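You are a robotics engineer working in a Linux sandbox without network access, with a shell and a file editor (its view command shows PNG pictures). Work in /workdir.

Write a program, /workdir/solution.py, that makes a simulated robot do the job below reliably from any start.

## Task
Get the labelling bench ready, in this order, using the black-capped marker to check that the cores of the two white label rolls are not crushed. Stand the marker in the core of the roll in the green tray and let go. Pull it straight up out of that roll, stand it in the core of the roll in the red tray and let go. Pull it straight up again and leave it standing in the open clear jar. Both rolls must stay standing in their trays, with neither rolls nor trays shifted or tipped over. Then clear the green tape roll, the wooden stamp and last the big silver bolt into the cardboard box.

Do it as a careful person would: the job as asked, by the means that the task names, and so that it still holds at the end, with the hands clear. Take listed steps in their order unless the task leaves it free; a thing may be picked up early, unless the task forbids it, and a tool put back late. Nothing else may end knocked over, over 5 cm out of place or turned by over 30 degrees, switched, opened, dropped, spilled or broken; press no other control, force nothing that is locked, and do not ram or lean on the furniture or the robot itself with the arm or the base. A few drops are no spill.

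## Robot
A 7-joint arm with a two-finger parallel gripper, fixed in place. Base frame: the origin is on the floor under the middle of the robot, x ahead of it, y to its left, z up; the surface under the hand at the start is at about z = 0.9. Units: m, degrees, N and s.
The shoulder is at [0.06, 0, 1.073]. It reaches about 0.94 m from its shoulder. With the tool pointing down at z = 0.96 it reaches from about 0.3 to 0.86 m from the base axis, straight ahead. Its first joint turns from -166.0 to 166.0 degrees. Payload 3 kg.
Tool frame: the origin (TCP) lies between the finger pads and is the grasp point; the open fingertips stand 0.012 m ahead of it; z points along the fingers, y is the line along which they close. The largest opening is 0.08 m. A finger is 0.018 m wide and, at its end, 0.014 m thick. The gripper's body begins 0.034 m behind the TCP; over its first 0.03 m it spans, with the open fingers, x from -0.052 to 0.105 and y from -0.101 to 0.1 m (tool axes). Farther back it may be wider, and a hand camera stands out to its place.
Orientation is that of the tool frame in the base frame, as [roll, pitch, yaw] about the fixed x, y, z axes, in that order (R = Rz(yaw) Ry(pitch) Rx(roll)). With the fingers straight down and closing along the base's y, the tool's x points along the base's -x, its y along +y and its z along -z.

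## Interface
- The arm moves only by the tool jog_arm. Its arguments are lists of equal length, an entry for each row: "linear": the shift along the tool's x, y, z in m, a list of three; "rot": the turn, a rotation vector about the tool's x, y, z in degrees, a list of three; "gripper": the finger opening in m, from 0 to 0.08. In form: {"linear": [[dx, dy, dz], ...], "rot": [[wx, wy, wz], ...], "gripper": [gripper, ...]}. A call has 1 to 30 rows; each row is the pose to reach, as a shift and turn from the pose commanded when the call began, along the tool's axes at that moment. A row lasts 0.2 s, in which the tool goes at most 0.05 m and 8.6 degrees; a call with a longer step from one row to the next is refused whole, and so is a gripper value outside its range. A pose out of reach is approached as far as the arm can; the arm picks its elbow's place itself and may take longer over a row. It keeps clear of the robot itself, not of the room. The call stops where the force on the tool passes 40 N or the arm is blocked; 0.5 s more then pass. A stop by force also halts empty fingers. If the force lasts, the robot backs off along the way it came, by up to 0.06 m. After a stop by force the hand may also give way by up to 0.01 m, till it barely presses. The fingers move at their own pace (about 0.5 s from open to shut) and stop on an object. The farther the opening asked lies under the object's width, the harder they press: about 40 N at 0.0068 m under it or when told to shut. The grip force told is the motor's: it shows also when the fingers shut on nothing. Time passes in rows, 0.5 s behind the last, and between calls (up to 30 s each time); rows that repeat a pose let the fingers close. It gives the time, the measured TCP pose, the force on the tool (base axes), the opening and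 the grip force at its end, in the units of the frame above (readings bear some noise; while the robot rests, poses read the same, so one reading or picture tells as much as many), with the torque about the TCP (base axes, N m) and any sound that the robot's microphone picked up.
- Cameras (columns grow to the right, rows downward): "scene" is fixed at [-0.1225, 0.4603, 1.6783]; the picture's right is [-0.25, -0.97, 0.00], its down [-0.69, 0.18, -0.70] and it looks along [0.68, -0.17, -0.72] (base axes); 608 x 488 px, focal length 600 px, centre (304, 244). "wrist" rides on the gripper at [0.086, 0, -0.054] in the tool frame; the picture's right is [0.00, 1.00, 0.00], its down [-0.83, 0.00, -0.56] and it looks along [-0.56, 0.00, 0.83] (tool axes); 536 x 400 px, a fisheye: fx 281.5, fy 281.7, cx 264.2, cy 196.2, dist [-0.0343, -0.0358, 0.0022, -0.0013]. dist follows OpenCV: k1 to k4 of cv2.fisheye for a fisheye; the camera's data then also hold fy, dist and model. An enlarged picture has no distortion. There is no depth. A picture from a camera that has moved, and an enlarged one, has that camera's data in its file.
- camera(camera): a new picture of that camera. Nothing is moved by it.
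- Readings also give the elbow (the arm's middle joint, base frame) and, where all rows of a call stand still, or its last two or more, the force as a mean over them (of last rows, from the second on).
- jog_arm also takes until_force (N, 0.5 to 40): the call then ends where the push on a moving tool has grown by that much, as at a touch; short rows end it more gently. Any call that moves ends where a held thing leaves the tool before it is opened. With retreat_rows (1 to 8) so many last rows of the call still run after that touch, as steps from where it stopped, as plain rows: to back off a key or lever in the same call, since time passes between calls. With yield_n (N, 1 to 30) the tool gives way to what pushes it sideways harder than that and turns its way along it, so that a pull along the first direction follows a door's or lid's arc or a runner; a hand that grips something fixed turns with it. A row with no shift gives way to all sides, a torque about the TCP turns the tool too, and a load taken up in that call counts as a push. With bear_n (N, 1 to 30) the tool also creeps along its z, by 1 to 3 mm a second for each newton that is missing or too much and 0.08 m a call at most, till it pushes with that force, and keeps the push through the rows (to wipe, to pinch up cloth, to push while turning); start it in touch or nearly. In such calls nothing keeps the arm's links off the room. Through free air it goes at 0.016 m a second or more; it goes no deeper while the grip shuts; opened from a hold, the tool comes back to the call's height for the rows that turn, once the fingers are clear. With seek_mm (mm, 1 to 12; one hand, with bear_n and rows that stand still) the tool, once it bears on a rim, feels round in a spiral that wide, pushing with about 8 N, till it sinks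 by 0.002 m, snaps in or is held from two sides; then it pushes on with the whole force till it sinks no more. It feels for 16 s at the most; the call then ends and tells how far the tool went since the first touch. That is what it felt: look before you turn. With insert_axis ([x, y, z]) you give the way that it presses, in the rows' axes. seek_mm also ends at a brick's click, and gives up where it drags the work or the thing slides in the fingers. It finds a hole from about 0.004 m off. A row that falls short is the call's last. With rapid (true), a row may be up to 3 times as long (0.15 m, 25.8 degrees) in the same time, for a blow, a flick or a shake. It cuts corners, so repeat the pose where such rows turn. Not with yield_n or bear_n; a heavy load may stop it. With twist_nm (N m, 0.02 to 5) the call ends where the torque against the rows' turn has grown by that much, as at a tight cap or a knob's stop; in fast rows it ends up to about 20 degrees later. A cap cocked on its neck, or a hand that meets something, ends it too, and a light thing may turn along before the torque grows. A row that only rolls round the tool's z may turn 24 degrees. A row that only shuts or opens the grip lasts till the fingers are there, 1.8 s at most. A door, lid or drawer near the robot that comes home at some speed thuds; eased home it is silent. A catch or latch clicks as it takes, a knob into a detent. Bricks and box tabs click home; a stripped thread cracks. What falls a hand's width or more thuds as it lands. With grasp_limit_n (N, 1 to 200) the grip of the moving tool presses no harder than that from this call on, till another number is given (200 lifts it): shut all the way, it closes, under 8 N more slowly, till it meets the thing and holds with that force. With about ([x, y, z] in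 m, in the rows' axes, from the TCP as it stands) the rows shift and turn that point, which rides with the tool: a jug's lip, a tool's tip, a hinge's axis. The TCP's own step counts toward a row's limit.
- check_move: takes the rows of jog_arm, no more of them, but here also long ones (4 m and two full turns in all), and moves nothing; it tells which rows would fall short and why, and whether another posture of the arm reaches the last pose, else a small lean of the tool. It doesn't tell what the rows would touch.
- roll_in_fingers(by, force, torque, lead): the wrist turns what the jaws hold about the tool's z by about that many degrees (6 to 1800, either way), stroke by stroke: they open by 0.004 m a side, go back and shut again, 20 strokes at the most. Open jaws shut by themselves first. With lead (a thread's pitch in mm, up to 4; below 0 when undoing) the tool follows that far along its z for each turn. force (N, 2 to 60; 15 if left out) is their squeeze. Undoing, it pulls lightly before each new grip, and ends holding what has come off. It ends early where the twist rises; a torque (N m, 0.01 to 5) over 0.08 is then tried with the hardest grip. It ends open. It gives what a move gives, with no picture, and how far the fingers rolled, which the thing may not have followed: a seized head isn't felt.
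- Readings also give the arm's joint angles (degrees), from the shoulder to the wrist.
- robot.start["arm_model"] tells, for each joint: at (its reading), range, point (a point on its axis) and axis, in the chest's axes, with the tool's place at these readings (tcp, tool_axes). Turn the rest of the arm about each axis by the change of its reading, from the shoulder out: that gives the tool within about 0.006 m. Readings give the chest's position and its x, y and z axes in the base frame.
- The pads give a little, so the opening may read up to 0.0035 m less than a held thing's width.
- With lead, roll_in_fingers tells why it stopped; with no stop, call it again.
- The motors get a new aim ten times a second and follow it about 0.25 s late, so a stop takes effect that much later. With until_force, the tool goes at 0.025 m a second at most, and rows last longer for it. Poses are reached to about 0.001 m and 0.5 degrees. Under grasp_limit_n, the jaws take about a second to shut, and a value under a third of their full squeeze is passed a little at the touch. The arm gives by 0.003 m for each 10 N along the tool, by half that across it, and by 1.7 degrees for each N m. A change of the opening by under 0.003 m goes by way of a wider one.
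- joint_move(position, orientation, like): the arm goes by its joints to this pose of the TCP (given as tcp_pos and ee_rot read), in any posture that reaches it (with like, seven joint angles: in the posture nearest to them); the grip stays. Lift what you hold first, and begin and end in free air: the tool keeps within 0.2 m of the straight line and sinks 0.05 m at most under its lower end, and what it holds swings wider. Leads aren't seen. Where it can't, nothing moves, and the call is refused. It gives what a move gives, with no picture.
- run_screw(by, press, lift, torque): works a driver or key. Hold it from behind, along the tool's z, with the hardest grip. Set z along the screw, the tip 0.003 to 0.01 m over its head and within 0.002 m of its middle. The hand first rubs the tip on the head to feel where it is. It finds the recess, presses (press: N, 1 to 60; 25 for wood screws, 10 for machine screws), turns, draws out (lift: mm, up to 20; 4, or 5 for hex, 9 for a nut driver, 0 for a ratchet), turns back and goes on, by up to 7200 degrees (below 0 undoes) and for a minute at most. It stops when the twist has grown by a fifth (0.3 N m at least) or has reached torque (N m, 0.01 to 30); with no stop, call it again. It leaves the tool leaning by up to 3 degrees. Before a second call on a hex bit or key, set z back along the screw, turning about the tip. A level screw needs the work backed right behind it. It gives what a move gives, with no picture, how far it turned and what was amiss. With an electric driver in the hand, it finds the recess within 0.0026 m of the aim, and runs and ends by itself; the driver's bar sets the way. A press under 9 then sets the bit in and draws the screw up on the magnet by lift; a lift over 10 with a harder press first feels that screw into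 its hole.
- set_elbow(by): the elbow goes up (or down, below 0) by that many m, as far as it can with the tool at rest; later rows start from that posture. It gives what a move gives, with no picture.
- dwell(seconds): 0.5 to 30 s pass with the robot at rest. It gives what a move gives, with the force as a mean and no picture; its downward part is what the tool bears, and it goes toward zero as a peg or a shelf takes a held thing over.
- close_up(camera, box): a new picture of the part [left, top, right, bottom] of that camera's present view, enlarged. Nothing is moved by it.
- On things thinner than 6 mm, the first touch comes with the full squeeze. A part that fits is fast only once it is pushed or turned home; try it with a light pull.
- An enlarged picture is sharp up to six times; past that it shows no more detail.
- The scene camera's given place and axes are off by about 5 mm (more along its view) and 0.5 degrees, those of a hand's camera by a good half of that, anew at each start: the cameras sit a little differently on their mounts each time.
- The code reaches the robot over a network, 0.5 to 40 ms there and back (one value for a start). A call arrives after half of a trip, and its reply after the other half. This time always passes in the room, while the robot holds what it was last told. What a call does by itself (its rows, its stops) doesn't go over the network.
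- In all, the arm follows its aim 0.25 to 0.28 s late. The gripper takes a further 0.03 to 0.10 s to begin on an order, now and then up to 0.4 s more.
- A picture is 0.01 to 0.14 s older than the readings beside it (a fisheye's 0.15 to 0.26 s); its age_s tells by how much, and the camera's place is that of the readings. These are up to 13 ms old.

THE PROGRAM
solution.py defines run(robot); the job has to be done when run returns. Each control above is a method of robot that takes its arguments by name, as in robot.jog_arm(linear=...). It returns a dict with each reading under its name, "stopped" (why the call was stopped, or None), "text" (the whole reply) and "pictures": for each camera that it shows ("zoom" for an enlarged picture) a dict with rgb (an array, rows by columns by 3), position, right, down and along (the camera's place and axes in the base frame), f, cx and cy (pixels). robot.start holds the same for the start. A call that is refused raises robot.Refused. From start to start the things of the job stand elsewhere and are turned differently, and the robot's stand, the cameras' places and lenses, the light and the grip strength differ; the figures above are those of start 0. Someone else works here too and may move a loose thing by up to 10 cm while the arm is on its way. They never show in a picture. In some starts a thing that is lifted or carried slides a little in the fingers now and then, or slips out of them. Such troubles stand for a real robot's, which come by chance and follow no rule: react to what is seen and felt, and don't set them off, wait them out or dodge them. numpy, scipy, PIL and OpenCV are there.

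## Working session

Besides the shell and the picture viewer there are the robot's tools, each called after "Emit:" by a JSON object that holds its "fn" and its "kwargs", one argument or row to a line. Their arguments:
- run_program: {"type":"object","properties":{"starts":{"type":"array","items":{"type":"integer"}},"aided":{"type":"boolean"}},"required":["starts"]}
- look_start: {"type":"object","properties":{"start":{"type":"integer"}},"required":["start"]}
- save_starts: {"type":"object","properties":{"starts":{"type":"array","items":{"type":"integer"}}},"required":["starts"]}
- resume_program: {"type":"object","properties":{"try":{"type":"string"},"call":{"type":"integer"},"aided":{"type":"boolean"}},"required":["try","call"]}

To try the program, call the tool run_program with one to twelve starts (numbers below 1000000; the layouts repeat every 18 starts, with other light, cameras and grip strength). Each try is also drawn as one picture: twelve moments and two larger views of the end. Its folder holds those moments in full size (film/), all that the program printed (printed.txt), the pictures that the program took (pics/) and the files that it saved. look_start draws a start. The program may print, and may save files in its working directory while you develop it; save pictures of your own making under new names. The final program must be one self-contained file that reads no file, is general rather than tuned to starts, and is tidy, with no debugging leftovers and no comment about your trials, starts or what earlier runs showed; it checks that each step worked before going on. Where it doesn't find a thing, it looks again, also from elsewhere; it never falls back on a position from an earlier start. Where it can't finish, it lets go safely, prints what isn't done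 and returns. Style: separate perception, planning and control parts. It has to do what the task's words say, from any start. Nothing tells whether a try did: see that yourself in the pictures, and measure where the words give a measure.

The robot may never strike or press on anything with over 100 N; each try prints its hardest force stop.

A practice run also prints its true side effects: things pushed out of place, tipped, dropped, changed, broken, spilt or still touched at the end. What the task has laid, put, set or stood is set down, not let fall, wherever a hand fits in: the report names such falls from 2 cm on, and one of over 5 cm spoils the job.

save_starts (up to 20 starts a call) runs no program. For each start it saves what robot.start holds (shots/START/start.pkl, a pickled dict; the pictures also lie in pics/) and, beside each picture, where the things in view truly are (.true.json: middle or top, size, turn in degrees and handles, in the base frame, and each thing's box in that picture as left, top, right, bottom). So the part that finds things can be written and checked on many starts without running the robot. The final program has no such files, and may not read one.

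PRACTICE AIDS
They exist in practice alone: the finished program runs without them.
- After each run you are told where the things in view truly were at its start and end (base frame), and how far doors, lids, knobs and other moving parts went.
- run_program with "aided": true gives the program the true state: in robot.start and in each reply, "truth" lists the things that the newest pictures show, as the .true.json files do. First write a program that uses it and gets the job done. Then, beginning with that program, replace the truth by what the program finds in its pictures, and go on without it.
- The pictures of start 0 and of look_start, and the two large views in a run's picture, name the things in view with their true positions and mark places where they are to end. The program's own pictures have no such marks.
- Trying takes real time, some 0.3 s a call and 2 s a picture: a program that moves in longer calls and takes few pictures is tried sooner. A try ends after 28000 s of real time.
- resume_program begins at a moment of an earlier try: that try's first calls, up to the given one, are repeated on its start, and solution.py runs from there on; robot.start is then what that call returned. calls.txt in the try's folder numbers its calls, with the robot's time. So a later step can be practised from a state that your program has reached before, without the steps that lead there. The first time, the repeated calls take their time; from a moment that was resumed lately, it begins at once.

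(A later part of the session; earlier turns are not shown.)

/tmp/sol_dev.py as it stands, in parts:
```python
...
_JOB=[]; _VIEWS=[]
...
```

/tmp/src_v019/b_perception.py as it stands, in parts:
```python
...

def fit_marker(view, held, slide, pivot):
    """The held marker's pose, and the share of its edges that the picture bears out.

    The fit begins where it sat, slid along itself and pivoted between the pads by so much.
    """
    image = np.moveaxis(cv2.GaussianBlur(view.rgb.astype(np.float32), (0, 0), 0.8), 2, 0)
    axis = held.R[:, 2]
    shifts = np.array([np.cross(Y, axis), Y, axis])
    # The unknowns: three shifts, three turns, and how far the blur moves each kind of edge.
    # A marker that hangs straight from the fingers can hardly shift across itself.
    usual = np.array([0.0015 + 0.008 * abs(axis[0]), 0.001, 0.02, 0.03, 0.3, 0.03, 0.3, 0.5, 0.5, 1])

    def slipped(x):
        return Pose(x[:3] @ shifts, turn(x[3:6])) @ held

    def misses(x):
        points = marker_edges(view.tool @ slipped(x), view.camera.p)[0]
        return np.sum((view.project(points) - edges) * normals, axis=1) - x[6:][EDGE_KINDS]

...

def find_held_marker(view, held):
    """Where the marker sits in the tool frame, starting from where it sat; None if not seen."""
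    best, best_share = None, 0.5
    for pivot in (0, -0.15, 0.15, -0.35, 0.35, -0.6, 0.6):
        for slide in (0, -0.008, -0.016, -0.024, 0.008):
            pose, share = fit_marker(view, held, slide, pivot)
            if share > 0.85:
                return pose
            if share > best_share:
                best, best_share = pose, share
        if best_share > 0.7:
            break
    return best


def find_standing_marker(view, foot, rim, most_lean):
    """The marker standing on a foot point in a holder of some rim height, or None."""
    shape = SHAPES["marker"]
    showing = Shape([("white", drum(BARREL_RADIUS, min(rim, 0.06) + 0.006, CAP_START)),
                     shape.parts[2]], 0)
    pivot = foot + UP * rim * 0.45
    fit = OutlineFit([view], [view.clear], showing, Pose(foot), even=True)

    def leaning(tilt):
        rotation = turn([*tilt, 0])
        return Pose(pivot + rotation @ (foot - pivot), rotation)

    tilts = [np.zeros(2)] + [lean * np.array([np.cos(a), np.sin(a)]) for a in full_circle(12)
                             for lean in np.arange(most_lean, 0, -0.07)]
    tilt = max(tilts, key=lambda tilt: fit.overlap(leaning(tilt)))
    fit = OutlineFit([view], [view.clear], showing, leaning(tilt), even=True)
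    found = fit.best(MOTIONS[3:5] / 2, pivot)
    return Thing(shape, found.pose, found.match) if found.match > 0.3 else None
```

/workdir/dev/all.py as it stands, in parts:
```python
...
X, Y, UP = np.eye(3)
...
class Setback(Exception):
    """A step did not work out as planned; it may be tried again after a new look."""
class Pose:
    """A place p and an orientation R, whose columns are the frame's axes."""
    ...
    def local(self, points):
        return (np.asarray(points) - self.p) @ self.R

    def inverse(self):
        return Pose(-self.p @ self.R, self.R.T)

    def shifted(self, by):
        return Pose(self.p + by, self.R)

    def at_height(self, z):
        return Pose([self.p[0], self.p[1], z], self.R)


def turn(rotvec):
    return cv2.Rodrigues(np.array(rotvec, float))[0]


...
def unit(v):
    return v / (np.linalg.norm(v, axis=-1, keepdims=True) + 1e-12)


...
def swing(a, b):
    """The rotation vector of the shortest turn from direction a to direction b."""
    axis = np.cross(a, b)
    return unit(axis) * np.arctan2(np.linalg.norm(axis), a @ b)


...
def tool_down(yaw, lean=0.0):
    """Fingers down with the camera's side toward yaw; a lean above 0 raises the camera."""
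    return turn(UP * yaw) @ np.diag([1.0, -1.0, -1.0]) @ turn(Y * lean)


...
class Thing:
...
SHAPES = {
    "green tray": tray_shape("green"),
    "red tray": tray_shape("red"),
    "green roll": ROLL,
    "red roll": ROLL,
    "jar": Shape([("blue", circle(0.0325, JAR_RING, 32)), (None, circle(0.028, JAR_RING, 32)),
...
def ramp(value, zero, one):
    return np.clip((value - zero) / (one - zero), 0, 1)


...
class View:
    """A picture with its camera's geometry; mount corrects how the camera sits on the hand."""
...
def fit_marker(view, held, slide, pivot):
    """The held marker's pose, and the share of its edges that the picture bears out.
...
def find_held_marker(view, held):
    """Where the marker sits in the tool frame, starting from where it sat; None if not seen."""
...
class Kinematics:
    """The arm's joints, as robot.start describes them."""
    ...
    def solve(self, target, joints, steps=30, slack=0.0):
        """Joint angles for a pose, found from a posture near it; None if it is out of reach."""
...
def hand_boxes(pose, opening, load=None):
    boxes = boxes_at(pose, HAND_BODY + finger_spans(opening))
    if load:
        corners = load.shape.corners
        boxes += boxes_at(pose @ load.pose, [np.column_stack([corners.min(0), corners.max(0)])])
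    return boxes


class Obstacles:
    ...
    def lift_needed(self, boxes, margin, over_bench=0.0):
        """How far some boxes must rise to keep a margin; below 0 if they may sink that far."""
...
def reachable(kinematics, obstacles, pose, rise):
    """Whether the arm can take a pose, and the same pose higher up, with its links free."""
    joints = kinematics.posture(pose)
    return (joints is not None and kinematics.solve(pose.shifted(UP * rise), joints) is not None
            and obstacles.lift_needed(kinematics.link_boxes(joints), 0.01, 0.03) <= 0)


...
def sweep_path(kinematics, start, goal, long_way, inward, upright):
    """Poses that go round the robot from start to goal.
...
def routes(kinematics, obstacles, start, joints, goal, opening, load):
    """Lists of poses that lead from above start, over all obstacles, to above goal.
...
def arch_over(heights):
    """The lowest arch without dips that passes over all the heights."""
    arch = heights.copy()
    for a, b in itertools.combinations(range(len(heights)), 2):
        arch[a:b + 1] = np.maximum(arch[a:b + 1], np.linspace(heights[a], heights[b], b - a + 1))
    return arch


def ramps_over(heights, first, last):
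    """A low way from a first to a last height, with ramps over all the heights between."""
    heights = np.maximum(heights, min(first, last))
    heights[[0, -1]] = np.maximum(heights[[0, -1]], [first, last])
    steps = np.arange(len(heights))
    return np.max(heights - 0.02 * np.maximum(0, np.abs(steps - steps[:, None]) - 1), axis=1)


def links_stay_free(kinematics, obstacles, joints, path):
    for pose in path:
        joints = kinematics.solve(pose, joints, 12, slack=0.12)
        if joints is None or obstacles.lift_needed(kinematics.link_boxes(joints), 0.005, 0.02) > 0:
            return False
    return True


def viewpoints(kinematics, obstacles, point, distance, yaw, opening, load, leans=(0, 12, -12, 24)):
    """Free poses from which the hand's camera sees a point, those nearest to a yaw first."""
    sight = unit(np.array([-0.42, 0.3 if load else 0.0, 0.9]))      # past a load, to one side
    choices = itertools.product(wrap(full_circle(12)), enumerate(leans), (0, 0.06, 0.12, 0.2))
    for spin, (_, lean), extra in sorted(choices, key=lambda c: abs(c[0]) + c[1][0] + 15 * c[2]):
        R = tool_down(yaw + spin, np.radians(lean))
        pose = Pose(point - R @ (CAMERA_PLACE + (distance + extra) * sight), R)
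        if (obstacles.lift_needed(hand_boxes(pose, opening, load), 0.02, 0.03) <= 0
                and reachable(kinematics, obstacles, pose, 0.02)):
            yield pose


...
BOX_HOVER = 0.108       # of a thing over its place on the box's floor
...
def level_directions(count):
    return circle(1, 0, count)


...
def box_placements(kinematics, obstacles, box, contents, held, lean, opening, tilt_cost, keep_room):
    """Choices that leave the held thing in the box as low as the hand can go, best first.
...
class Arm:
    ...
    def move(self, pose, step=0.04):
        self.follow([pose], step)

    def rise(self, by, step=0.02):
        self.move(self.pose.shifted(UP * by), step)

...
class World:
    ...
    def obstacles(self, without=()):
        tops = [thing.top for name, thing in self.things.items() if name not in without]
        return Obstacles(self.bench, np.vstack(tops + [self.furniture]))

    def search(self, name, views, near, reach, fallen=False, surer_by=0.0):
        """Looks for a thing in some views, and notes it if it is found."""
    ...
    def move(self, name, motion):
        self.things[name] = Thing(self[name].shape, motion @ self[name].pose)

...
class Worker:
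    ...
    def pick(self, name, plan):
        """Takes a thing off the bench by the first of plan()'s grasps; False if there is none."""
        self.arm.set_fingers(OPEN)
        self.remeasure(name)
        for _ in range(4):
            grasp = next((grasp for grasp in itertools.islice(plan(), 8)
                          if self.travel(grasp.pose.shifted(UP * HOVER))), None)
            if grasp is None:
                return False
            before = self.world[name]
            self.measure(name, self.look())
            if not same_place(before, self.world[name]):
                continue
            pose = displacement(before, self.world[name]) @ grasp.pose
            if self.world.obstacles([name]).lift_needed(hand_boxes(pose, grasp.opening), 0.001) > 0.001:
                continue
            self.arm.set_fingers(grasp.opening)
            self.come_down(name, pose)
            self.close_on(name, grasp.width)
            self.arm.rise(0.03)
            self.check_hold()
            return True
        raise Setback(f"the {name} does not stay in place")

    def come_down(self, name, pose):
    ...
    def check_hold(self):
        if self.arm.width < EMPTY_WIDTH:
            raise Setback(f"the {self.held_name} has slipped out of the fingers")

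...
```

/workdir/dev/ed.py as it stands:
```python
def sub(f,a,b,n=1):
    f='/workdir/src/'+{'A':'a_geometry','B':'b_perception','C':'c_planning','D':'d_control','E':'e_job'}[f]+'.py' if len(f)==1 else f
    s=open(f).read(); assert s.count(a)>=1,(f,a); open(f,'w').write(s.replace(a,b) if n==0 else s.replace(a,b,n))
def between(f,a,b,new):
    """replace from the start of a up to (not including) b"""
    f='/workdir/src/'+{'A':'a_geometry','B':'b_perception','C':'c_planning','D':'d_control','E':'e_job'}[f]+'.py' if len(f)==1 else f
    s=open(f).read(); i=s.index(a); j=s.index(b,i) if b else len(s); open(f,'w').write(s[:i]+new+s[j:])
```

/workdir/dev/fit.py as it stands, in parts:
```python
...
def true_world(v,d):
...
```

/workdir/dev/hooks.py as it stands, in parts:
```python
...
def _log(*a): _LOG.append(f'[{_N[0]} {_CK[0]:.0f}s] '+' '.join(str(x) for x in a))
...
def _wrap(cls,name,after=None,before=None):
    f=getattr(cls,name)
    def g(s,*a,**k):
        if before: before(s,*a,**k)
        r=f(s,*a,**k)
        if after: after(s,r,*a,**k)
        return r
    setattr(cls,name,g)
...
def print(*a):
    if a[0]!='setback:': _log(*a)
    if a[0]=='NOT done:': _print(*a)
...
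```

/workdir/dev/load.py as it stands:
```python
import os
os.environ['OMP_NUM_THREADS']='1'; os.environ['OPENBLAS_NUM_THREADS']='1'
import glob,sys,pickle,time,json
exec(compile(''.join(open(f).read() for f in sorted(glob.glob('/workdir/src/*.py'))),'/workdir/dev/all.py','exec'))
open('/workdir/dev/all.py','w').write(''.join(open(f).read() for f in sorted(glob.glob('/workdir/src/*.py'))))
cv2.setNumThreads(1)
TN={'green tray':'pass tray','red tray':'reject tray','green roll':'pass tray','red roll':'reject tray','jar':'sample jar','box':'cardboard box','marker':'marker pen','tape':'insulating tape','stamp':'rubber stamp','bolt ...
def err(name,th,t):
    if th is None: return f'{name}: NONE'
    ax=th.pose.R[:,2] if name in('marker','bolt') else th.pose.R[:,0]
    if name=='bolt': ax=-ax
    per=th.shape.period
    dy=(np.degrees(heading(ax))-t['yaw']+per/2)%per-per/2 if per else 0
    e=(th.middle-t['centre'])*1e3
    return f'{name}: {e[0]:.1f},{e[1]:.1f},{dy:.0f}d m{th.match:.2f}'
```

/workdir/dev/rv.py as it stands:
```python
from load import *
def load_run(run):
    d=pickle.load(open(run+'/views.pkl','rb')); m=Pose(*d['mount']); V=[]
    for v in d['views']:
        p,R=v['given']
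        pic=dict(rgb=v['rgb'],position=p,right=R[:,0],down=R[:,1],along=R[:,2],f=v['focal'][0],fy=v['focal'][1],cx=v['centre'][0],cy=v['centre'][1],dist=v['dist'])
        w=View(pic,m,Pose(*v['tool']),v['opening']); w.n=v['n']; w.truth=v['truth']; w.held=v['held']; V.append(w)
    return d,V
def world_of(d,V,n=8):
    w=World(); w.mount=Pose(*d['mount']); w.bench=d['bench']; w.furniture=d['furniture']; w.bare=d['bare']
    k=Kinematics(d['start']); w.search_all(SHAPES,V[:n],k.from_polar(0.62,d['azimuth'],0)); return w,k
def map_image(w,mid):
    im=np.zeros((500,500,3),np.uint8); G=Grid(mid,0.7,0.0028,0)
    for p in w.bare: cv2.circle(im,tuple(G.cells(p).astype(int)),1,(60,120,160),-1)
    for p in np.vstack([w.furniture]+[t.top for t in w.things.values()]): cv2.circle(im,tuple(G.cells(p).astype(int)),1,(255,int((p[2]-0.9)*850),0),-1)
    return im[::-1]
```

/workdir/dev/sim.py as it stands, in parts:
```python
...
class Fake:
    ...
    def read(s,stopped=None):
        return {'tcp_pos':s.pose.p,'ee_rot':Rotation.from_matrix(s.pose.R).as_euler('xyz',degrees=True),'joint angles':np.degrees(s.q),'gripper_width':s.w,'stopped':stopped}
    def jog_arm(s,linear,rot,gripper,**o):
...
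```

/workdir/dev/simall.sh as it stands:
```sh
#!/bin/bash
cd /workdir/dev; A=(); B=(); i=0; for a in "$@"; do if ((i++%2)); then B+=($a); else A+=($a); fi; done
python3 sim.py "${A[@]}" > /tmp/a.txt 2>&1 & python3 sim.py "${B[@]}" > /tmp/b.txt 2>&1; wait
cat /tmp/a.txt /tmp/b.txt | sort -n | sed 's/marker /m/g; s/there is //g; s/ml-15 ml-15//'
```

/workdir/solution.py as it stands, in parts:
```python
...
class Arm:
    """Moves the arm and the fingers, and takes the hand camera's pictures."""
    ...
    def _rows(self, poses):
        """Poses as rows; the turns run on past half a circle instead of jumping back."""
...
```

View /tmp/a.png

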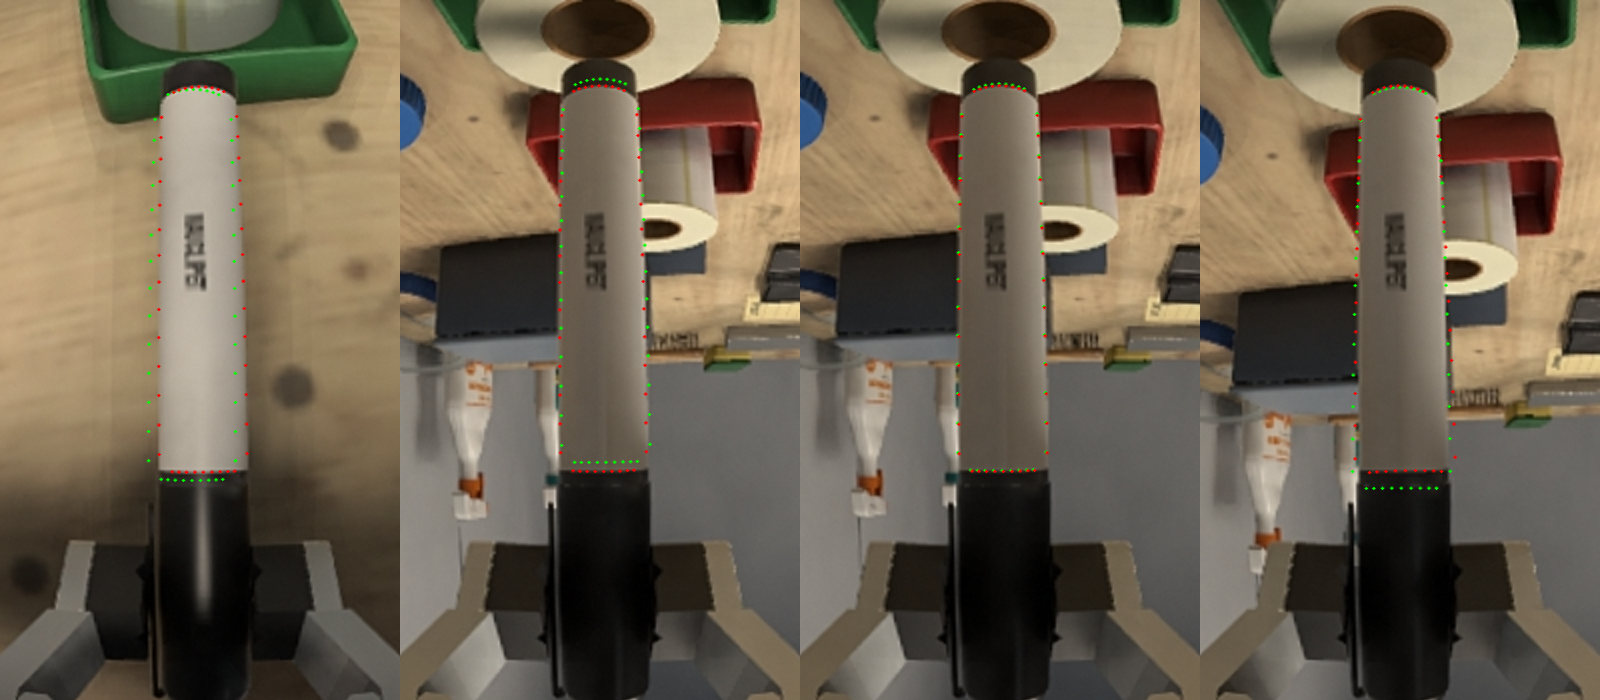

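```bash
cd /workdir/dev; cat > t14.py <<'E'
from rv import *
np.set_printoptions(suppress=True,precision=1)
data=[]
for run in sorted(glob.glob('/workdir/runs/0[12]*/views.pkl')):
    run=run[:-10]
    if int(run.split('/')[-1][:3]) in(13,14,15,16): continue
    try: d,V=load_run(run)
    except Exception: continue
    last=None
    for i,v in enumerate(V):
        if not(v.held and v.held[0]=='marker'): last=None; continue
        t=v.truth.get('marker pen'); 
        fresh=t is not V[i-1].truth.get('marker pen') and t!=V[i-1].truth.get('marker pen')
        if not fresh: continue
        c=v.tool.local(t['centre']); held=Pose(*v.held[1:]); ax=held.R[:,2]
        ref=last if last is not None else Thing(SHAPES['marker'],held).middle
        s=(c-ref)*1e3
        if np.linalg.norm(s)>(3 if last is not None else 4.5): print(run[-11:],v.n,'first' if last is None else '     ','tool',s,'along %.1f cross %.1f'%(s@ax,s@np.cross(Y,ax)),'axis',ax.round(2)*10,'g',-v.tool.R[2]*10,'tilt',t.get('tilt'))
        last=c
E
python3 t14.py; python3 - <<'E'
import pickle
d=pickle.load(open('/workdir/runs/020_start79/views.pkl','rb'))
print([v['truth']['marker pen'] for v in d['views'] if v['n'] in(69,)])
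E
```

```text
010_start10 147 first tool [ 5.  -0.7 14.6] along -15.4 cross -1.3 axis [-2.4 -0.1 -9.7] g [2.6 0.  9.7] tilt 89
010_start17 155 first tool [ 3.7 -2.8 13.6] along -14.1 cross -0.3 axis [-2.4 -0.1 -9.7] g [ 2.6 -0.1  9.7] tilt 90
012_start36 44 first tool [-15.1   1.9  28.2] along 1.2 cross 31.9 axis [-9.   0.  -4.4] g [-4.4 -0.   9. ] tilt 0
017_start61 98 first tool [ 5.1  0.3 19.2] along -19.9 cross -0.1 axis [-2.5  0.1 -9.7] g [ 2.6 -0.1  9.7] tilt 89
[{'name': 'marker pen', 'centre': [0.552, 0.441, 1.046], 'size': [0.135, 0.02, 0.018], 'yaw': 120.0, 'tilt': 88, 'foot_top_z': [0.979, 1.114]}]
```

```bash
cd /workdir/dev; cat > t15.py <<'E'
from rv import *
seqs=[]
for run in sorted(glob.glob('/workdir/runs/0[12]*/views.pkl')):
    run=run[:-10]
    if int(run.split('/')[-1][:3]) in(10,13,14,15,16): continue
    try: d,V=load_run(run)
    except Exception: continue
    cur=None
    for i,v in enumerate(V):
        if not(v.held and v.held[0]=='marker'): cur=None; continue
        if cur is None: cur=dict(run=run[-11:],held=v.held[1:],views=[]); seqs.append(cur)
        t=v.truth.get('marker pen'); fresh=t!=V[i-1].truth.get('marker pen')
        cur['views'].append(dict(n=v.n,rgb=v.rgb,cam=(v.camera.p,v.camera.R),tool=(v.tool.p,v.tool.R),focal=v.focal,centre=v.centre,dist=v.fisheye,w=v.opening,true=v.tool.local(t['centre']) if fresh else None))
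pickle.dump(seqs,open('/tmp/held.pkl','wb')); print(len(seqs),sum(len(s['views']) for s in seqs))
E
python3 t15.py; cat > t16.py <<'E'
from rv import *
import load
from multiprocessing import Pool
np.set_printoptions(suppress=True,precision=1)
seqs=pickle.load(open('/tmp/held.pkl','rb'))
def mk(v):
    p,R=v['cam']; pic=dict(rgb=v['rgb'],position=p,right=R[:,0],down=R[:,1],along=R[:,2],f=v['focal'][0],fy=v['focal'][1],cx=v['centre'][0],cy=v['centre'][1],dist=v['dist'])
    return View(pic,Pose(),Pose(*v['tool']),v['w'])
def chain(s):
    held=Pose(*s['held']); out=[]
    for v in s['views']:
        if v['w']<0.004: continue
        axis=held.R[:,2]; bp=Pose(held.p*[1,0,1],turn(swing(axis,unit(axis*[1,0,1])))@held.R)
        pose=find_held_marker(mk(v),bp)
        if pose is None: out.append((s['run'],v['n'],None,0,0)); continue
        moved=np.linalg.norm(pose.p-held.p); da=np.degrees(np.arccos(min(1,pose.R[:,2]@axis))); held=pose
        if v['true'] is not None:
            e=Thing(SHAPES['marker'],pose).middle-v['true']; out.append((s['run'],v['n'],np.array([e@np.cross(Y,axis),e[1],e@axis])*1e3,moved*1e3,da))
    return out
if __name__=='__main__':
    t=time.time()
    with Pool(2) as P: R=[r for o in P.map(chain,seqs) for r in o]
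    print('none:',[r[:2] for r in R if r[2] is None]); G=[r for r in R if r[2] is not None]; E=np.array([r[2] for r in G])
    print(len(E),'mean',E.mean(0),'sd',E.std(0).round(2),'95%',np.percentile(np.abs(E),95,axis=0),'max',np.abs(E).max(0),f'{time.time()-t:.0f}s')
    for r in sorted(G,key=lambda r:-np.linalg.norm(r[2][:2]))[:8]: print(r[0],r[1],r[2],'moved %.1f turned %.1f'%r[3:])
E
python3 t16.py
```

```text
151 470
none: []
469 mean [-0.1  1.5  0.6] sd [1.2 0.6 0.8] 95% [2.2 2.4 2. ] max [4.  3.2 5.8] 43s
017_start61 103 [-4.   1.4  5.8] moved 2.9 turned 1.0
017_start57 145 [-3.5  1.9  3.8] moved 3.2 turned 1.2
019_start57 143 [-2.8  2.5  3.3] moved 2.1 turned 0.7
017_start56 87 [-2.8  1.9 -1.1] moved 2.6 turned 1.4
020_start76 180 [-2.7  2.  -0.2] moved 1.8 turned 1.1
019_start78 55 [-2.1  2.6 -0.1] moved 1.5 turned 1.6
011_start22 89 [ 2.7  1.9 -0.4] moved 1.0 turned 0.2
012_start41 65 [-2.1  2.4 -0.4] moved 0.7 turned 1.1
```

```bash
cd /workdir/dev; cat > t17.py <<'E'
from t16 import *
for s in seqs:
    if s['run']==sys.argv[1]:
        print([(v['n'],v['true'] is not None) for v in s['views']])
        for r in chain(s): print(r[1],r[2],'moved %.1f turned %.1f'%r[3:])
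        break
d,V=load_run('/workdir/runs/020_start79')
for v in V:
    if v.n in (60,69,72,78,83):
        held=Pose(*v.held[1:]); axis=held.R[:,2]; bp=Pose(held.p*[1,0,1],turn(swing(axis,unit(axis*[1,0,1])))@held.R)
        p,sh=fit_marker(v,bp,0,0); q=find_held_marker(v,bp); print(v.n,held.p*1e3,held.R[:,2]*100,p.p*1e3,p.R[:,2]*100,round(sh,2),q.p*1e3,q.R[:,2]*100)
E
python3 t17.py 020_start79
```

```text
[(60, True), (69, True), (72, True), (78, True), (83, True)]
60 [-1.6  1.8 -0.8] moved 2.2 turned 1.8
69 [-0.9  1.8  1.2] moved 1.7 turned 0.3
72 [-0.7  1.4  1.1] moved 0.6 turned 0.0
78 [-0.6  1.4  0.8] moved 0.4 turned 0.2
83 [1.2 1.1 1.1] moved 0.7 turned 2.3
60 [82.7 -0.4 75.5] [-78.6  -0.2 -61.8] [82.9  0.7 77.3] [-76.7   1.  -64.1] 0.95 [82.9  0.7 77.3] [-76.7   1.  -64.1]
69 [82.9  0.7 77.3] [-76.7   1.  -64.1] [81.3  0.6 76.6] [-76.8   0.4 -64. ] 0.86 [81.3  0.6 76.6] [-76.8   0.4 -64. ]
72 [81.3  0.6 76.6] [-76.8   0.4 -64. ] [80.9  0.7 76.9] [-76.8   0.4 -64.1] 0.83 [80.9  0.7 76.9] [-76.8   0.4 -64.1]
78 [79.8  0.8 72.9] [-69.7   0.1 -71.7] [79.3  0.5 76.1] [-65.4   1.1 -75.7] 0.86 [79.3  0.5 76.1] [-65.4   1.1 -75.7]
83 [79.3  0.5 76.1] [-65.4   1.1 -75.7] [79.2  0.2 76. ] [-65.1   1.3 -75.9] 0.88 [79.2  0.2 76. ] [-65.1   1.3 -75.9]
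```

```bash
cd /workdir/dev; cat > /tmp/e.py <<'E'
import sys; sys.path.insert(0,'/workdir/dev')
from ed import *
sub('B','''def fit_marker(view, held, slide, pivot):
    """The held marker's pose, and the share of its edges that the picture bears out.

    The fit begins where it sat, slid along itself and pivoted between the pads by so much.
''','''def fit_marker(view, held, slide, pivot, play):
    """The held marker's pose, and the share of its edges that the picture bears out.

    The fit begins where it sat, slid along itself and pivoted between the pads by so much;
    play is how far it may have shifted across itself.
''')
sub('B','''    # A marker that hangs straight from the fingers can hardly shift across itself.
    usual = np.array([0.0015 + 0.008 * abs(axis[0]), 0.001,''','''    usual = np.array([play, 0.001,''')
between('B','def find_held_marker','def find_standing_marker','''def find_held_marker(view, held):
    """Where the marker sits in the tool frame, starting from where it sat; None if not seen.

    The camera judges depth poorly, so a larger slip is believed only if it fits clearly better.
    """
    best, best_share = None, 0.45
    wide = 0.0015 + 0.008 * abs(held.R[0, 2])
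    for pivot, play in [(0, 0.0015)] + [(a, wide) for a in (0, -0.15, 0.15, -0.35, 0.35, -0.6, 0.6)]:
        for slide in (0, -0.008, -0.016, -0.024, 0.008):
            pose, share = fit_marker(view, held, slide, pivot, play)
            if share > best_share + 0.05:
                best, best_share = pose, share
            if best_share > 0.85:
                break
        if best_share > 0.7:
            break
    return best


''')
E
python3 /tmp/e.py; python3 t16.py; sed -i 's/\[(0, 0.0015)\]/[(0, 0.0007)]/' ../src/b_perception.py; python3 t16.py
```

```text
none: []
469 mean [-0.1  1.5  0.6] sd [1.1 0.6 0.8] 95% [2.  2.4 1.9] max [3.4 3.2 5.2] 57s
017_start61 103 [-3.4  1.4  5.2] moved 2.6 turned 0.7
019_start57 143 [-2.2  2.5  2.9] moved 1.9 turned 0.4
017_start61 59 [-2.5  2.2  0.6] moved 3.3 turned 0.5
020_start76 180 [-2.6  2.  -0.2] moved 1.8 turned 1.0
017_start56 87 [-2.6  1.9 -1.1] moved 2.6 turned 1.2
019_start78 55 [-1.8  2.6 -0.1] moved 1.5 turned 1.5
020_start76 62 [ 0.1  3.2 -0.1] moved 3.1 turned 0.8
012_start41 65 [-2.   2.4 -0.4] moved 0.7 turned 1.0
none: []
469 mean [-0.2  1.5  0.7] sd [0.9 0.6 0.7] 95% [1.8 2.4 1.9] max [2.8 3.2 4.3] 76s
017_start61 59 [-2.8  2.2  0.5] moved 3.4 turned 1.1
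020_start76 62 [-0.1  3.2 -0.1] moved 3.2 turned 1.0
020_start76 180 [-2.4  2.  -0.2] moved 1.7 turned 0.8
011_start22 42 [-0.7  3.  -0.4] moved 2.9 turned 1.8
012_start49 48 [-1.8  2.5  1.1] moved 2.6 turned 0.7
017_start66 94 [-0.3  3.   0.5] moved 0.9 turned 0.1
012_start41 65 [-1.8  2.4 -0.4] moved 0.6 turned 0.7
019_start78 55 [-1.5  2.6 -0.1] moved 1.4 turned 1.3
```

```bash
cd /workdir/dev; sed -i 's/\[(0, 0.0007)\]/[(0, 0.001)]/' ../src/b_perception.py; cat > /tmp/e.py <<'E'
import sys; sys.path.insert(0,'/workdir/dev')
from ed import *
between('C','def routes(','def arch_over','''def routes(kinematics, obstacles, start, joints, goal, opening, load):
    """Lists of poses that lead from above start, over all obstacles, to above goal.

    A load goes by the lowest way, so that it has the least way to fall if it slips.
    """
    def lift(pose, end_margin):
        from_ends = min(np.linalg.norm(pose.p - end.p) for end in (start, goal))
        margin = min(0.02, end_margin + 0.3 * from_ends)
        return obstacles.lift_needed(hand_boxes(pose, opening, load), margin, 0.035)

    def candidates():
        for (end_margin, inward, upright), long_way in itertools.product(DETOURS, (False, True)):
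            at_ends = max(0, lift(start, end_margin), lift(goal, end_margin))
            if at_ends > 0.16:
                continue
            path = sweep_path(kinematics, start, goal, long_way, inward, upright)
            level = np.array([pose.p[2] for pose in path])
            lifts = np.array([lift(pose, end_margin) for pose in path])
            if lifts.max() < 0.12 + at_ends + inward:
                profiles = [level + arch_over(np.maximum(lifts, 0))]
                if load:
                    profiles.append(ramps_over(level + lifts, level[0], level[-1]))
                for heights in profiles:
                    cost = heights.max() + heights.mean() + 0.001 * len(path) - 2 * end_margin
                    yield cost, [pose.at_height(z) for pose, z in zip(path, heights)]

    for _, path in sorted(candidates(), key=lambda entry: entry[0]) if load else candidates():
        if links_stay_free(kinematics, obstacles, joints, path + [goal]):
            yield path


''')
between('C','DETOURS = (','def sweep_path(','''# The margin that the hand keeps at a route's ends, and inward and upright for sweep_path.
DETOURS = ((0.02, 0, 0), (0.02, 0.08, 0.7), (0.02, 0.18, 1), (0.002, 0.08, 0.7), (0.002, 0.18, 1))


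''')
E
python3 /tmp/e.py; cat > t18.py <<'E'
from rv import *
import load
np.set_printoptions(suppress=True,precision=3,linewidth=200)
from fit import true_world
d,V=load_run('/workdir/runs/020_start57'); v=min(V,key=lambda v:abs(v.n-228)); w=true_world(v,d); w.furniture=d['furniture']; k=Kinematics(d['start'])
import re
L=open('/workdir/runs/020_start57/log.txt').read(); print(re.findall(r'holding stamp.*|place stamp.*|let go stamp.*',L))
m=re.search(r'holding stamp p\[([^\]]*)\] yaw(-?\d+) lean(-?\d+) q\[([^\]]*)\]',L)
P=Pose([float(x) for x in m[1].split()],tool_down(np.radians(int(m[2])),np.radians(int(m[3])))); q=np.radians([int(x) for x in m[4].split()])
held=Thing(w['stamp'].shape,P.inverse()@w['stamp'].pose); ob=w.obstacles(['stamp']); S=P.shifted(UP*0.03); q=k.solve(S,q)
c=next(box_placements(k,ob,w['box'],[w['tape']],held,np.arcsin(P.R[2,0]),0.038,9,False)); G=c.pose.shifted(UP*(BOX_HOVER-c.fall))
for mg in (0.002,0.005,0.01,0.02): print(mg,ob.lift_needed(hand_boxes(S,0.03,held),mg,0.035))
for p in itertools.islice(routes(k,ob,S,q,G,0.03,held),3): print(np.array([x.p[2] for x in p])[::2])
E
python3 t18.py
```

```text
['holding stamp p[0.6924 0.5334 0.9581] yaw129 lean-19 q[ 53  59 -18  49  -5  63  97] w0.0295', 'let go stamp p[0.644  0.4683 1.1659] yaw136 lean-15 q[ 53  33 -16  63  -5  75  85] w0.0 [0.2, -1.2, 2.0] low z 1.1059', 'holding stamp p[0.6525 0.6404 0.9288] yaw-88 lean-25 q[ 40  62  12  52   0  41 -48] w0.0295', 'place stamp 0.0309 10.8', 'let go stamp p[0.8362 0.2169 0.97  ] yaw-134 lean-24 q[ 12  43   2  76  17  41 -43] w0.0295 [0.0, -0.5, -0.3] low z 0.9342']
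0.002 0.005000000000000067
0.005 0.16954831386396807
0.01 0.27999999999999997
0.02 0.29Traceback (most recent call last):
  File "/workdir/dev/t18.py", line 13, in <module>
    for p in itertools.islice(routes(k,ob,S,q,G,0.03,held),3): print(np.array([x.p[2] for x in p])[::2])
             ~~~~~~~~~~~~~~~~^^^^^^^^^^^^^^^^^^^^^^^^^^^^^^^^
  File "/workdir/dev/all.py", line 987, in routes
    if links_stay_free(kinematics, obstacles, joints, path + [goal]):
       ~~~~~~~~~~~~~~~^^^^^^^^^^^^^^^^^^^^^^^^^^^^^^^^^^^^^^^^^^^^^^
  File "/workdir/dev/all.py", line 1009, in links_stay_free
    joints = kinematics.solve(pose, joints, 12, slack=0.12)
  File "/workdir/dev/all.py", line 837, in solve
    tool, points, axes = self.forward(joints)
                         ~~~~~~~~~~~~^^^^^^^^
  File "/workdir/dev/all.py", line 826, in forward
    for point, axis, angle in zip(self.points, self.axes, joints - self.home):
                                                          ~~~~~~~^~~~~~~~~~~
TypeError: unsupported operand type(s) for -: 'NoneType' and 'float'
```

```bash
cd /workdir/dev; sed -i 's/q=k.solve(S,q)/q=k.solve(S,q,slack=0.12)/' t18.py; cat >> t18.py <<'E'
for inward,up in((0.08,0.7),(0.18,1),(0.18,0),(0.1,0)):
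  for lw in(0,1):
    path=sweep_path(k,S,G,lw,inward,up)
    print(inward,up,lw,np.array([ob.lift_needed(hand_boxes(p,0.03,held),min(0.02,0.002+0.3*min(np.linalg.norm(p.p-e.p) for e in(S,G))),0.035) for p in path]).round(2)[:18])
E
python3 t18.py | tail -11
```

```text
['holding stamp p[0.6924 0.5334 0.9581] yaw129 lean-19 q[ 53  59 -18  49  -5  63  97] w0.0295', 'let go stamp p[0.644  0.4683 1.1659] yaw136 lean-15 q[ 53  33 -16  63  -5  75  85] w0.0 [0.2, -1.2, 2.0] low z 1.1059', 'holding stamp p[0.6525 0.6404 0.9288] yaw-88 lean-25 q[ 40  62  12  52   0  41 -48] w0.0295', 'place stamp 0.0309 10.8', 'let go stamp p[0.8362 0.2169 0.97  ] yaw-134 lean-24 q[ 12  43   2  76  17  41 -43] w0.0295 [0.0, -0.5, -0.3] low z 0.9342']
0.002 0.005000000000000067
0.005 0.16954831386396807
0.01 0.27999999999999997
0.02 0.29Traceback (most recent call last):
  File "/workdir/dev/t18.py", line 13, in <module>
    for p in itertools.islice(routes(k,ob,S,q,G,0.03,held),3): print(np.array([x.p[2] for x in p])[::2])
             ~~~~~~~~~~~~~~~~^^^^^^^^^^^^^^^^^^^^^^^^^^^^^^^^
  File "/workdir/dev/all.py", line 987, in routes
    if links_stay_free(kinematics, obstacles, joints, path + [goal]):
       ~~~~~~~~~~~~~~~^^^^^^^^^^^^^^^^^^^^^^^^^^^^^^^^^^^^^^^^^^^^^^
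  File "/workdir/dev/all.py", line 1009, in links_stay_free
    joints = kinematics.solve(pose, joints, 12, slack=0.12)
  File "/workdir/dev/all.py", line 837, in solve
    tool, points, axes = self.forward(joints)
                         ~~~~~~~~~~~~^^^^^^^^
  File "/workdir/dev/all.py", line 826, in forward
    for point, axis, angle in zip(self.points, self.axes, joints - self.home):
                                                          ~~~~~~~^~~~~~~~~~~
TypeError: unsupported operand type(s) for -: 'NoneType' and 'float'
```

```bash
cd /workdir/dev; sed -i 's/^held=Thing(w/P=Pose(P.p,[x for x in V if x.n<237 and not x.held][-1].tool.R)\nheld=Thing(w/' t18.py; python3 t18.py | tail -15
```

```text
['holding stamp p[0.6924 0.5334 0.9581] yaw129 lean-19 q[ 53  59 -18  49  -5  63  97] w0.0295', 'let go stamp p[0.644  0.4683 1.1659] yaw136 lean-15 q[ 53  33 -16  63  -5  75  85] w0.0 [0.2, -1.2, 2.0] low z 1.1059', 'holding stamp p[0.6525 0.6404 0.9288] yaw-88 lean-25 q[ 40  62  12  52   0  41 -48] w0.0295', 'place stamp 0.0309 10.8', 'let go stamp p[0.8362 0.2169 0.97  ] yaw-134 lean-24 q[ 12  43   2  76  17  41 -43] w0.0295 [0.0, -0.5, -0.3] low z 0.9342']
0.002 0.005000000000000046
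0.005 0.005000000000000046
0.01 0.28
0.02 0.29
[0.993 1.075 1.159 1.163 1.164 1.162 1.157 1.153 1.149 1.145 1.142 1.138 1.135 1.132 1.128 1.125 1.121 1.117 1.113 1.108 1.103 1.097 1.09  1.083 1.074]
0.08 0.7 0 [0.01 0.   0.   0.   0.   0.16 0.17 0.17 0.22 0.22 0.22 0.21 0.17 0.17 0.17 0.17 0.17 0.16]
0.08 0.7 1 [0.01 0.   0.   0.   0.   0.   0.16 0.17 0.17 0.17 0.17 0.17 0.17 0.21 0.19 0.19 0.21 0.28]
0.18 1 0 [ 0.01  0.    0.    0.    0.17  0.17  0.17  0.17  0.17  0.17  0.09 -0.   -0.   -0.    0.02 -0.01 -0.01 -0.01]
0.18 1 1 [0.01 0.   0.   0.   0.   0.16 0.17 0.17 0.17 0.17 0.17 0.17 0.17 0.17 0.17 0.17 0.17 0.17]
0.18 0 0 [ 0.01  0.    0.    0.    0.17  0.17  0.16  0.16 -0.    0.01  0.    0.   -0.   -0.01 -0.02 -0.02 -0.02 -0.02]
0.18 0 1 [ 0.01  0.    0.    0.    0.16  0.17  0.17  0.17  0.17  0.17  0.17  0.16  0.16  0.16  0.16  0.16 -0.   -0.  ]
0.1 0 0 [ 0.01  0.    0.    0.    0.    0.17  0.17  0.17  0.17  0.17  0.16  0.16  0.16  0.16  0.15  0.15  0.15 -0.03]
0.1 0 1 [0.01 0.   0.   0.   0.   0.   0.16 0.17 0.17 0.17 0.17 0.17 0.17 0.17 0.17 0.17 0.17 0.17]
```

```bash
cd /workdir/dev; cat > /tmp/e.py <<'E'
import sys; sys.path.insert(0,'/workdir/dev')
from ed import *
between('C','    path = []\n    for t in np.linspace(0, 1, 3 + int(','        r = radius + share','''    count = 3 + int((1.5 if inward else 1) * max(travel / 0.025, turning / 0.09))
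    path = []
    for t in np.linspace(0, 1, count):
        bulge = min(1, 1.2 * np.sin(np.pi * t))
        share = (1 - np.cos(np.pi * ramp(t, 0.15, 0.85))) / 2 if inward else t
''')
E
python3 /tmp/e.py; python3 t18.py | tail -11 | cut -c1-200
```

```text
0.02 0.29
[0.993 1.075 1.158 1.159 1.151 1.145 1.139 1.135 1.132 1.13  1.129 1.128 1.128 1.128 1.128 1.128 1.127 1.125 1.123 1.119 1.114 1.108 1.101 1.093 1.086 1.078]
[0.993 1.039 1.085 1.131 1.162 1.168 1.173 1.177 1.18  1.181 1.182 1.182 1.18  1.176 1.172 1.167 1.161 1.155 1.147 1.138 1.128 1.117 1.105 1.092 1.08 ]
0.08 0.7 0 [0.01 0.01 0.01 0.01 0.01 0.01 0.09 0.17 0.17 0.18 0.18 0.18 0.18 0.18 0.18 0.18 0.18 0.18]
0.08 0.7 1 [0.01 0.01 0.01 0.01 0.01 0.01 0.01 0.01 0.01 0.01 0.01 0.09 0.1  0.17 0.17 0.17 0.18 0.18]
0.18 1 0 [0.01 0.01 0.01 0.01 0.17 0.17 0.17 0.01 0.01 0.01 0.02 0.04 0.04 0.04 0.04 0.04 0.03 0.03]
0.18 1 1 [0.01 0.01 0.01 0.01 0.01 0.01 0.01 0.17 0.17 0.17 0.17 0.17 0.17 0.01 0.01 0.01 0.01 0.02]
0.18 0 0 [ 0.01  0.01  0.01  0.01  0.17  0.16  0.01  0.02  0.02  0.02  0.02  0.05  0.04  0.04  0.04  0.04 -0.   -0.01]
0.18 0 1 [0.01 0.01 0.01 0.01 0.01 0.01 0.16 0.17 0.17 0.16 0.16 0.01 0.01 0.   0.02 0.02 0.02 0.02]
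0.1 0 0 [ 0.01  0.01  0.01  0.01  0.01  0.01  0.16  0.17  0.17  0.16  0.16  0.16  0.16 -0.    0.16  0.15  0.15  0.15]
0.1 0 1 [0.01 0.01 0.01 0.01 0.01 0.01 0.01 0.01 0.01 0.01 0.01 0.16 0.16 0.17 0.17 0.17 0.17 0.17]
```

```bash
cd /workdir/dev; cat > /tmp/e.py <<'E'
import sys; sys.path.insert(0,'/workdir/dev')
from ed import *
between('C','    count = 3 + int((1.5 if','        r = radius + share','''    count = 3 + int((1.4 if inward else 1) * max(travel / 0.025, turning / 0.09))
    path = []
    for t in np.linspace(0, 1, count):
        bulge, share = np.sin(np.pi * t), t * t * (3 - 2 * t) if inward else t
''')
sub('C','def viewpoints(','''def sidestep(kinematics, obstacles, pose, opening, load):
    """A pose a short level step away from something tall that is close to the hand, if any."""
    def lift(shift, margin):
        return obstacles.lift_needed(hand_boxes(pose.shifted(shift), opening, load), margin)

    steps = (length * way for length in (0.04, 0.08) for way in level_directions(16))
    freeing = (step for step in steps if lift(step, 0.04) < 0.08
               and all(lift(share * step, 0.002) <= 0 for share in np.linspace(0.125, 1, 8))
               and reachable(kinematics, obstacles, pose.shifted(step), 0.02))
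    step = next(freeing, None) if lift(0, 0.025) > 0.12 else None
    return None if step is None else pose.shifted(step)


def viewpoints(''')
sub('E','''            self.arm.rise(0.03)
            self.check_hold()
            return True
        raise Setback(f"the {name} does not stay in place")
''','''            self.lift_off()
            return True
        raise Setback(f"the {name} does not stay in place")

    def lift_off(self):
        self.arm.rise(0.03)
        aside = sidestep(self.kinematics, self.world.obstacles(), self.arm.pose, self.arm.width,
                         self.held)
        if aside:
            self.arm.move(aside, 0.02)
        self.check_hold()
''')
E
python3 /tmp/e.py; sed -i '/^for inward,up/,$d' t18.py; cat >> t18.py <<'E'
A=sidestep(k,ob,S,0.03,held); print(A.p-S.p); q=k.solve(A,q,slack=0.12)
for p in itertools.islice(routes(k,ob,A,q,G,0.03,held),2): print(np.array([x.p[2] for x in p])[::2])
E
python3 t18.py | tail -3 | cut -c1-200;  ./simall.sh 0 1 2 3 4 5 6 7 8 9 10 11 12 13 14 15 16 17 2>&1 | sed 's/ l-\?[0-9]*//g; s/ f[0-9]* c[0-9.]*//g; s/ ->//g; s/\/0\.[0-9]*\/[0-9]*//g' | cut -c1-220
```

```text
[-0.074  0.031  0.   ]
[0.993 0.994 0.995 1.003 1.036 1.036 1.036 1.036 1.037 1.037 1.037 1.012 1.003 1.003 1.003 1.002 1.002 1.038 1.063 1.065 1.07  1.073 1.076 1.077 1.074]
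[0.993 1.001 1.01  1.02  1.03  1.037 1.038 1.041 1.043 1.046 1.049 1.053 1.056 1.059 1.063 1.066 1.069 1.071 1.074 1.075 1.077 1.077 1.077 1.077 1.074]
0 0 OK   34s r0.59 ml26 z0.19 ml-15 z0.21 ml-15 z0.23 tape z0.13 stamp z0.17 bolt z0.12
1 0 OK   35s r0.54 ml32 z0.19 ml-15 z0.21 ml-15 z0.23 tape z0.13 stamp z0.17 bolt z0.12
2 0 OK   48s r0.84 ml-0 z0.06 ml38 z0.20 ml-15 z0.21 ml-15 z0.23 tape z0.14 stamp z0.17 bolt z0.13
3 0 OK   44s r0.82 ml32 z0.19 ml-15 z0.21 ml-15 z0.23 tape z0.13 stamp z0.18 bolt z0.13
4 0 OK   27s r0.54 ml26 z0.19 ml-15 z0.21 ml-15 z0.23 tape z0.13 stamp z0.17 bolt z0.12
5 0 OK   36s r0.58 ml38 z0.20 ml-15 z0.21 ml-15 z0.23 tape z0.13 stamp z0.17 bolt z0.12
6 0 OK   34s r0.81 ml38 z0.20 ml-15 z0.21 ml-15 z0.23 tape z0.13 stamp z0.17 bolt z0.13
7 0 OK   32s r0.80 ml38 z0.20 ml-15 z0.21 ml-15 z0.23 tape z0.14 stamp z0.17 bolt z0.12
8 0 OK   34s r0.63 ml0 z0.05 ml38 z0.20 ml-15 z0.21 ml-15 z0.23 tape z0.13 stamp z0.17 bolt z0.13
9 0 OK   37s r0.81 ml38 z0.20 ml-15 z0.21 ml-15 z0.23 tape z0.13 stamp z0.17 bolt z0.13
10 0 OK   43s r0.68 ml0 z0.07 ml32 z0.20 ml-15 z0.21 ml-15 z0.23 tape z0.13 stamp z0.17 bolt z0.13
11 0 OK   31s r0.76 ml38 z0.20 ml-15 z0.21 ml-15 z0.23 tape z0.13 stamp z0.17 bolt z0.12
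12 0 OK   33s r0.67 ml38 z0.20 ml-15 z0.21 ml-15 z0.23 tape z0.13 stamp z0.17 bolt z0.12
13 0 OK   37s r0.75 ml38 z0.20 ml-15 z0.21 ml-15 z0.23 tape z0.13 stamp z0.19 bolt z0.12
14 0 OK   34s r0.82 ml38 z0.20 ml-15 z0.21 ml-15 z0.23 tape z0.13 stamp z0.17 bolt z0.12
15 0 OK   41s r0.55 ml38 z0.19 ml-15 z0.21 ml-15 z0.23 tape z0.13 stamp z0.17 bolt z0.13
16 0 OK   50s r0.54 ml-0 z0.12 ml38 z0.20 ml-15 z0.21 ml-15 z0.23 tape z0.13 stamp z0.17 bolt z0.13
17 0 OK   47s r0.73 ml-0 z0.05 ml38 z0.20 ml-15 z0.21 ml-15 z0.23 tape z0.13 stamp z0.17 bolt z0.12
```

```bash
cd /workdir; cat > dev/drops.py <<'E'

# ---- DEV: drop things on purpose, to practise the recovery
_RNG=[None]; _DUE=[None]; _SEEN={}
_WHICH=__WHICH__
def _arm_drop(s,r,n,*a):
    if _RNG[0] is None: _RNG[0]=np.random.default_rng(int(abs(s.arm.robot.start['pictures']['wrist']['rgb'].sum()))+__SEED__)
    _SEEN[n]=_SEEN.get(n,0)+1
    key=n if not s.marker_in or n!='marker' else 'pulled'
    _SEEN[key+'!']=_SEEN.get(key+'!',0)+1
    _DUE[0]=int(_RNG[0].integers(*_WHICH[key])) if key in _WHICH and _SEEN[key+'!']==1 else None
_wrap(Job,'close_on',_arm_drop)
_jog0=Arm._jog
def _jog(s,poses,**o):
    if _DUE[0] is None or o or not _JOB[0].held or s.opening>0: return _jog0(s,poses,**o)
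    if _DUE[0]>=len(poses):
        _DUE[0]-=len(poses); return _jog0(s,poses,**o)
    k=_DUE[0]; _DUE[0]=None; rows=s._rows(poses[:k+4]); w=min(0.08,s.width+0.012)
    rows['gripper']=[0.0]*k+[w]*(len(rows['rot'])-k); s.reading=s.robot.jog_arm(**rows)
    _log('DROPPED',_JOB[0].held_name,s.pose.p)
    _jog0(s,[s.pose]); return 'the held thing left the tool'
Arm._jog=_jog
E
cat > dev/builddrop.sh <<'E'
#!/bin/bash
cd /workdir; (cat src/*.py dev/hooks.py; sed "s/__WHICH__/$1/; s/__SEED__/${2:-0}/" dev/drops.py) > solution.py; python3 -c "import ast;ast.parse(open('solution.py').read())"
E
chmod +x dev/builddrop.sh; dev/builddrop.sh "dict(marker=(8,45),tape=(2,40),stamp=(2,40),bolt=(2,40))"
```

```text
(no output)
```

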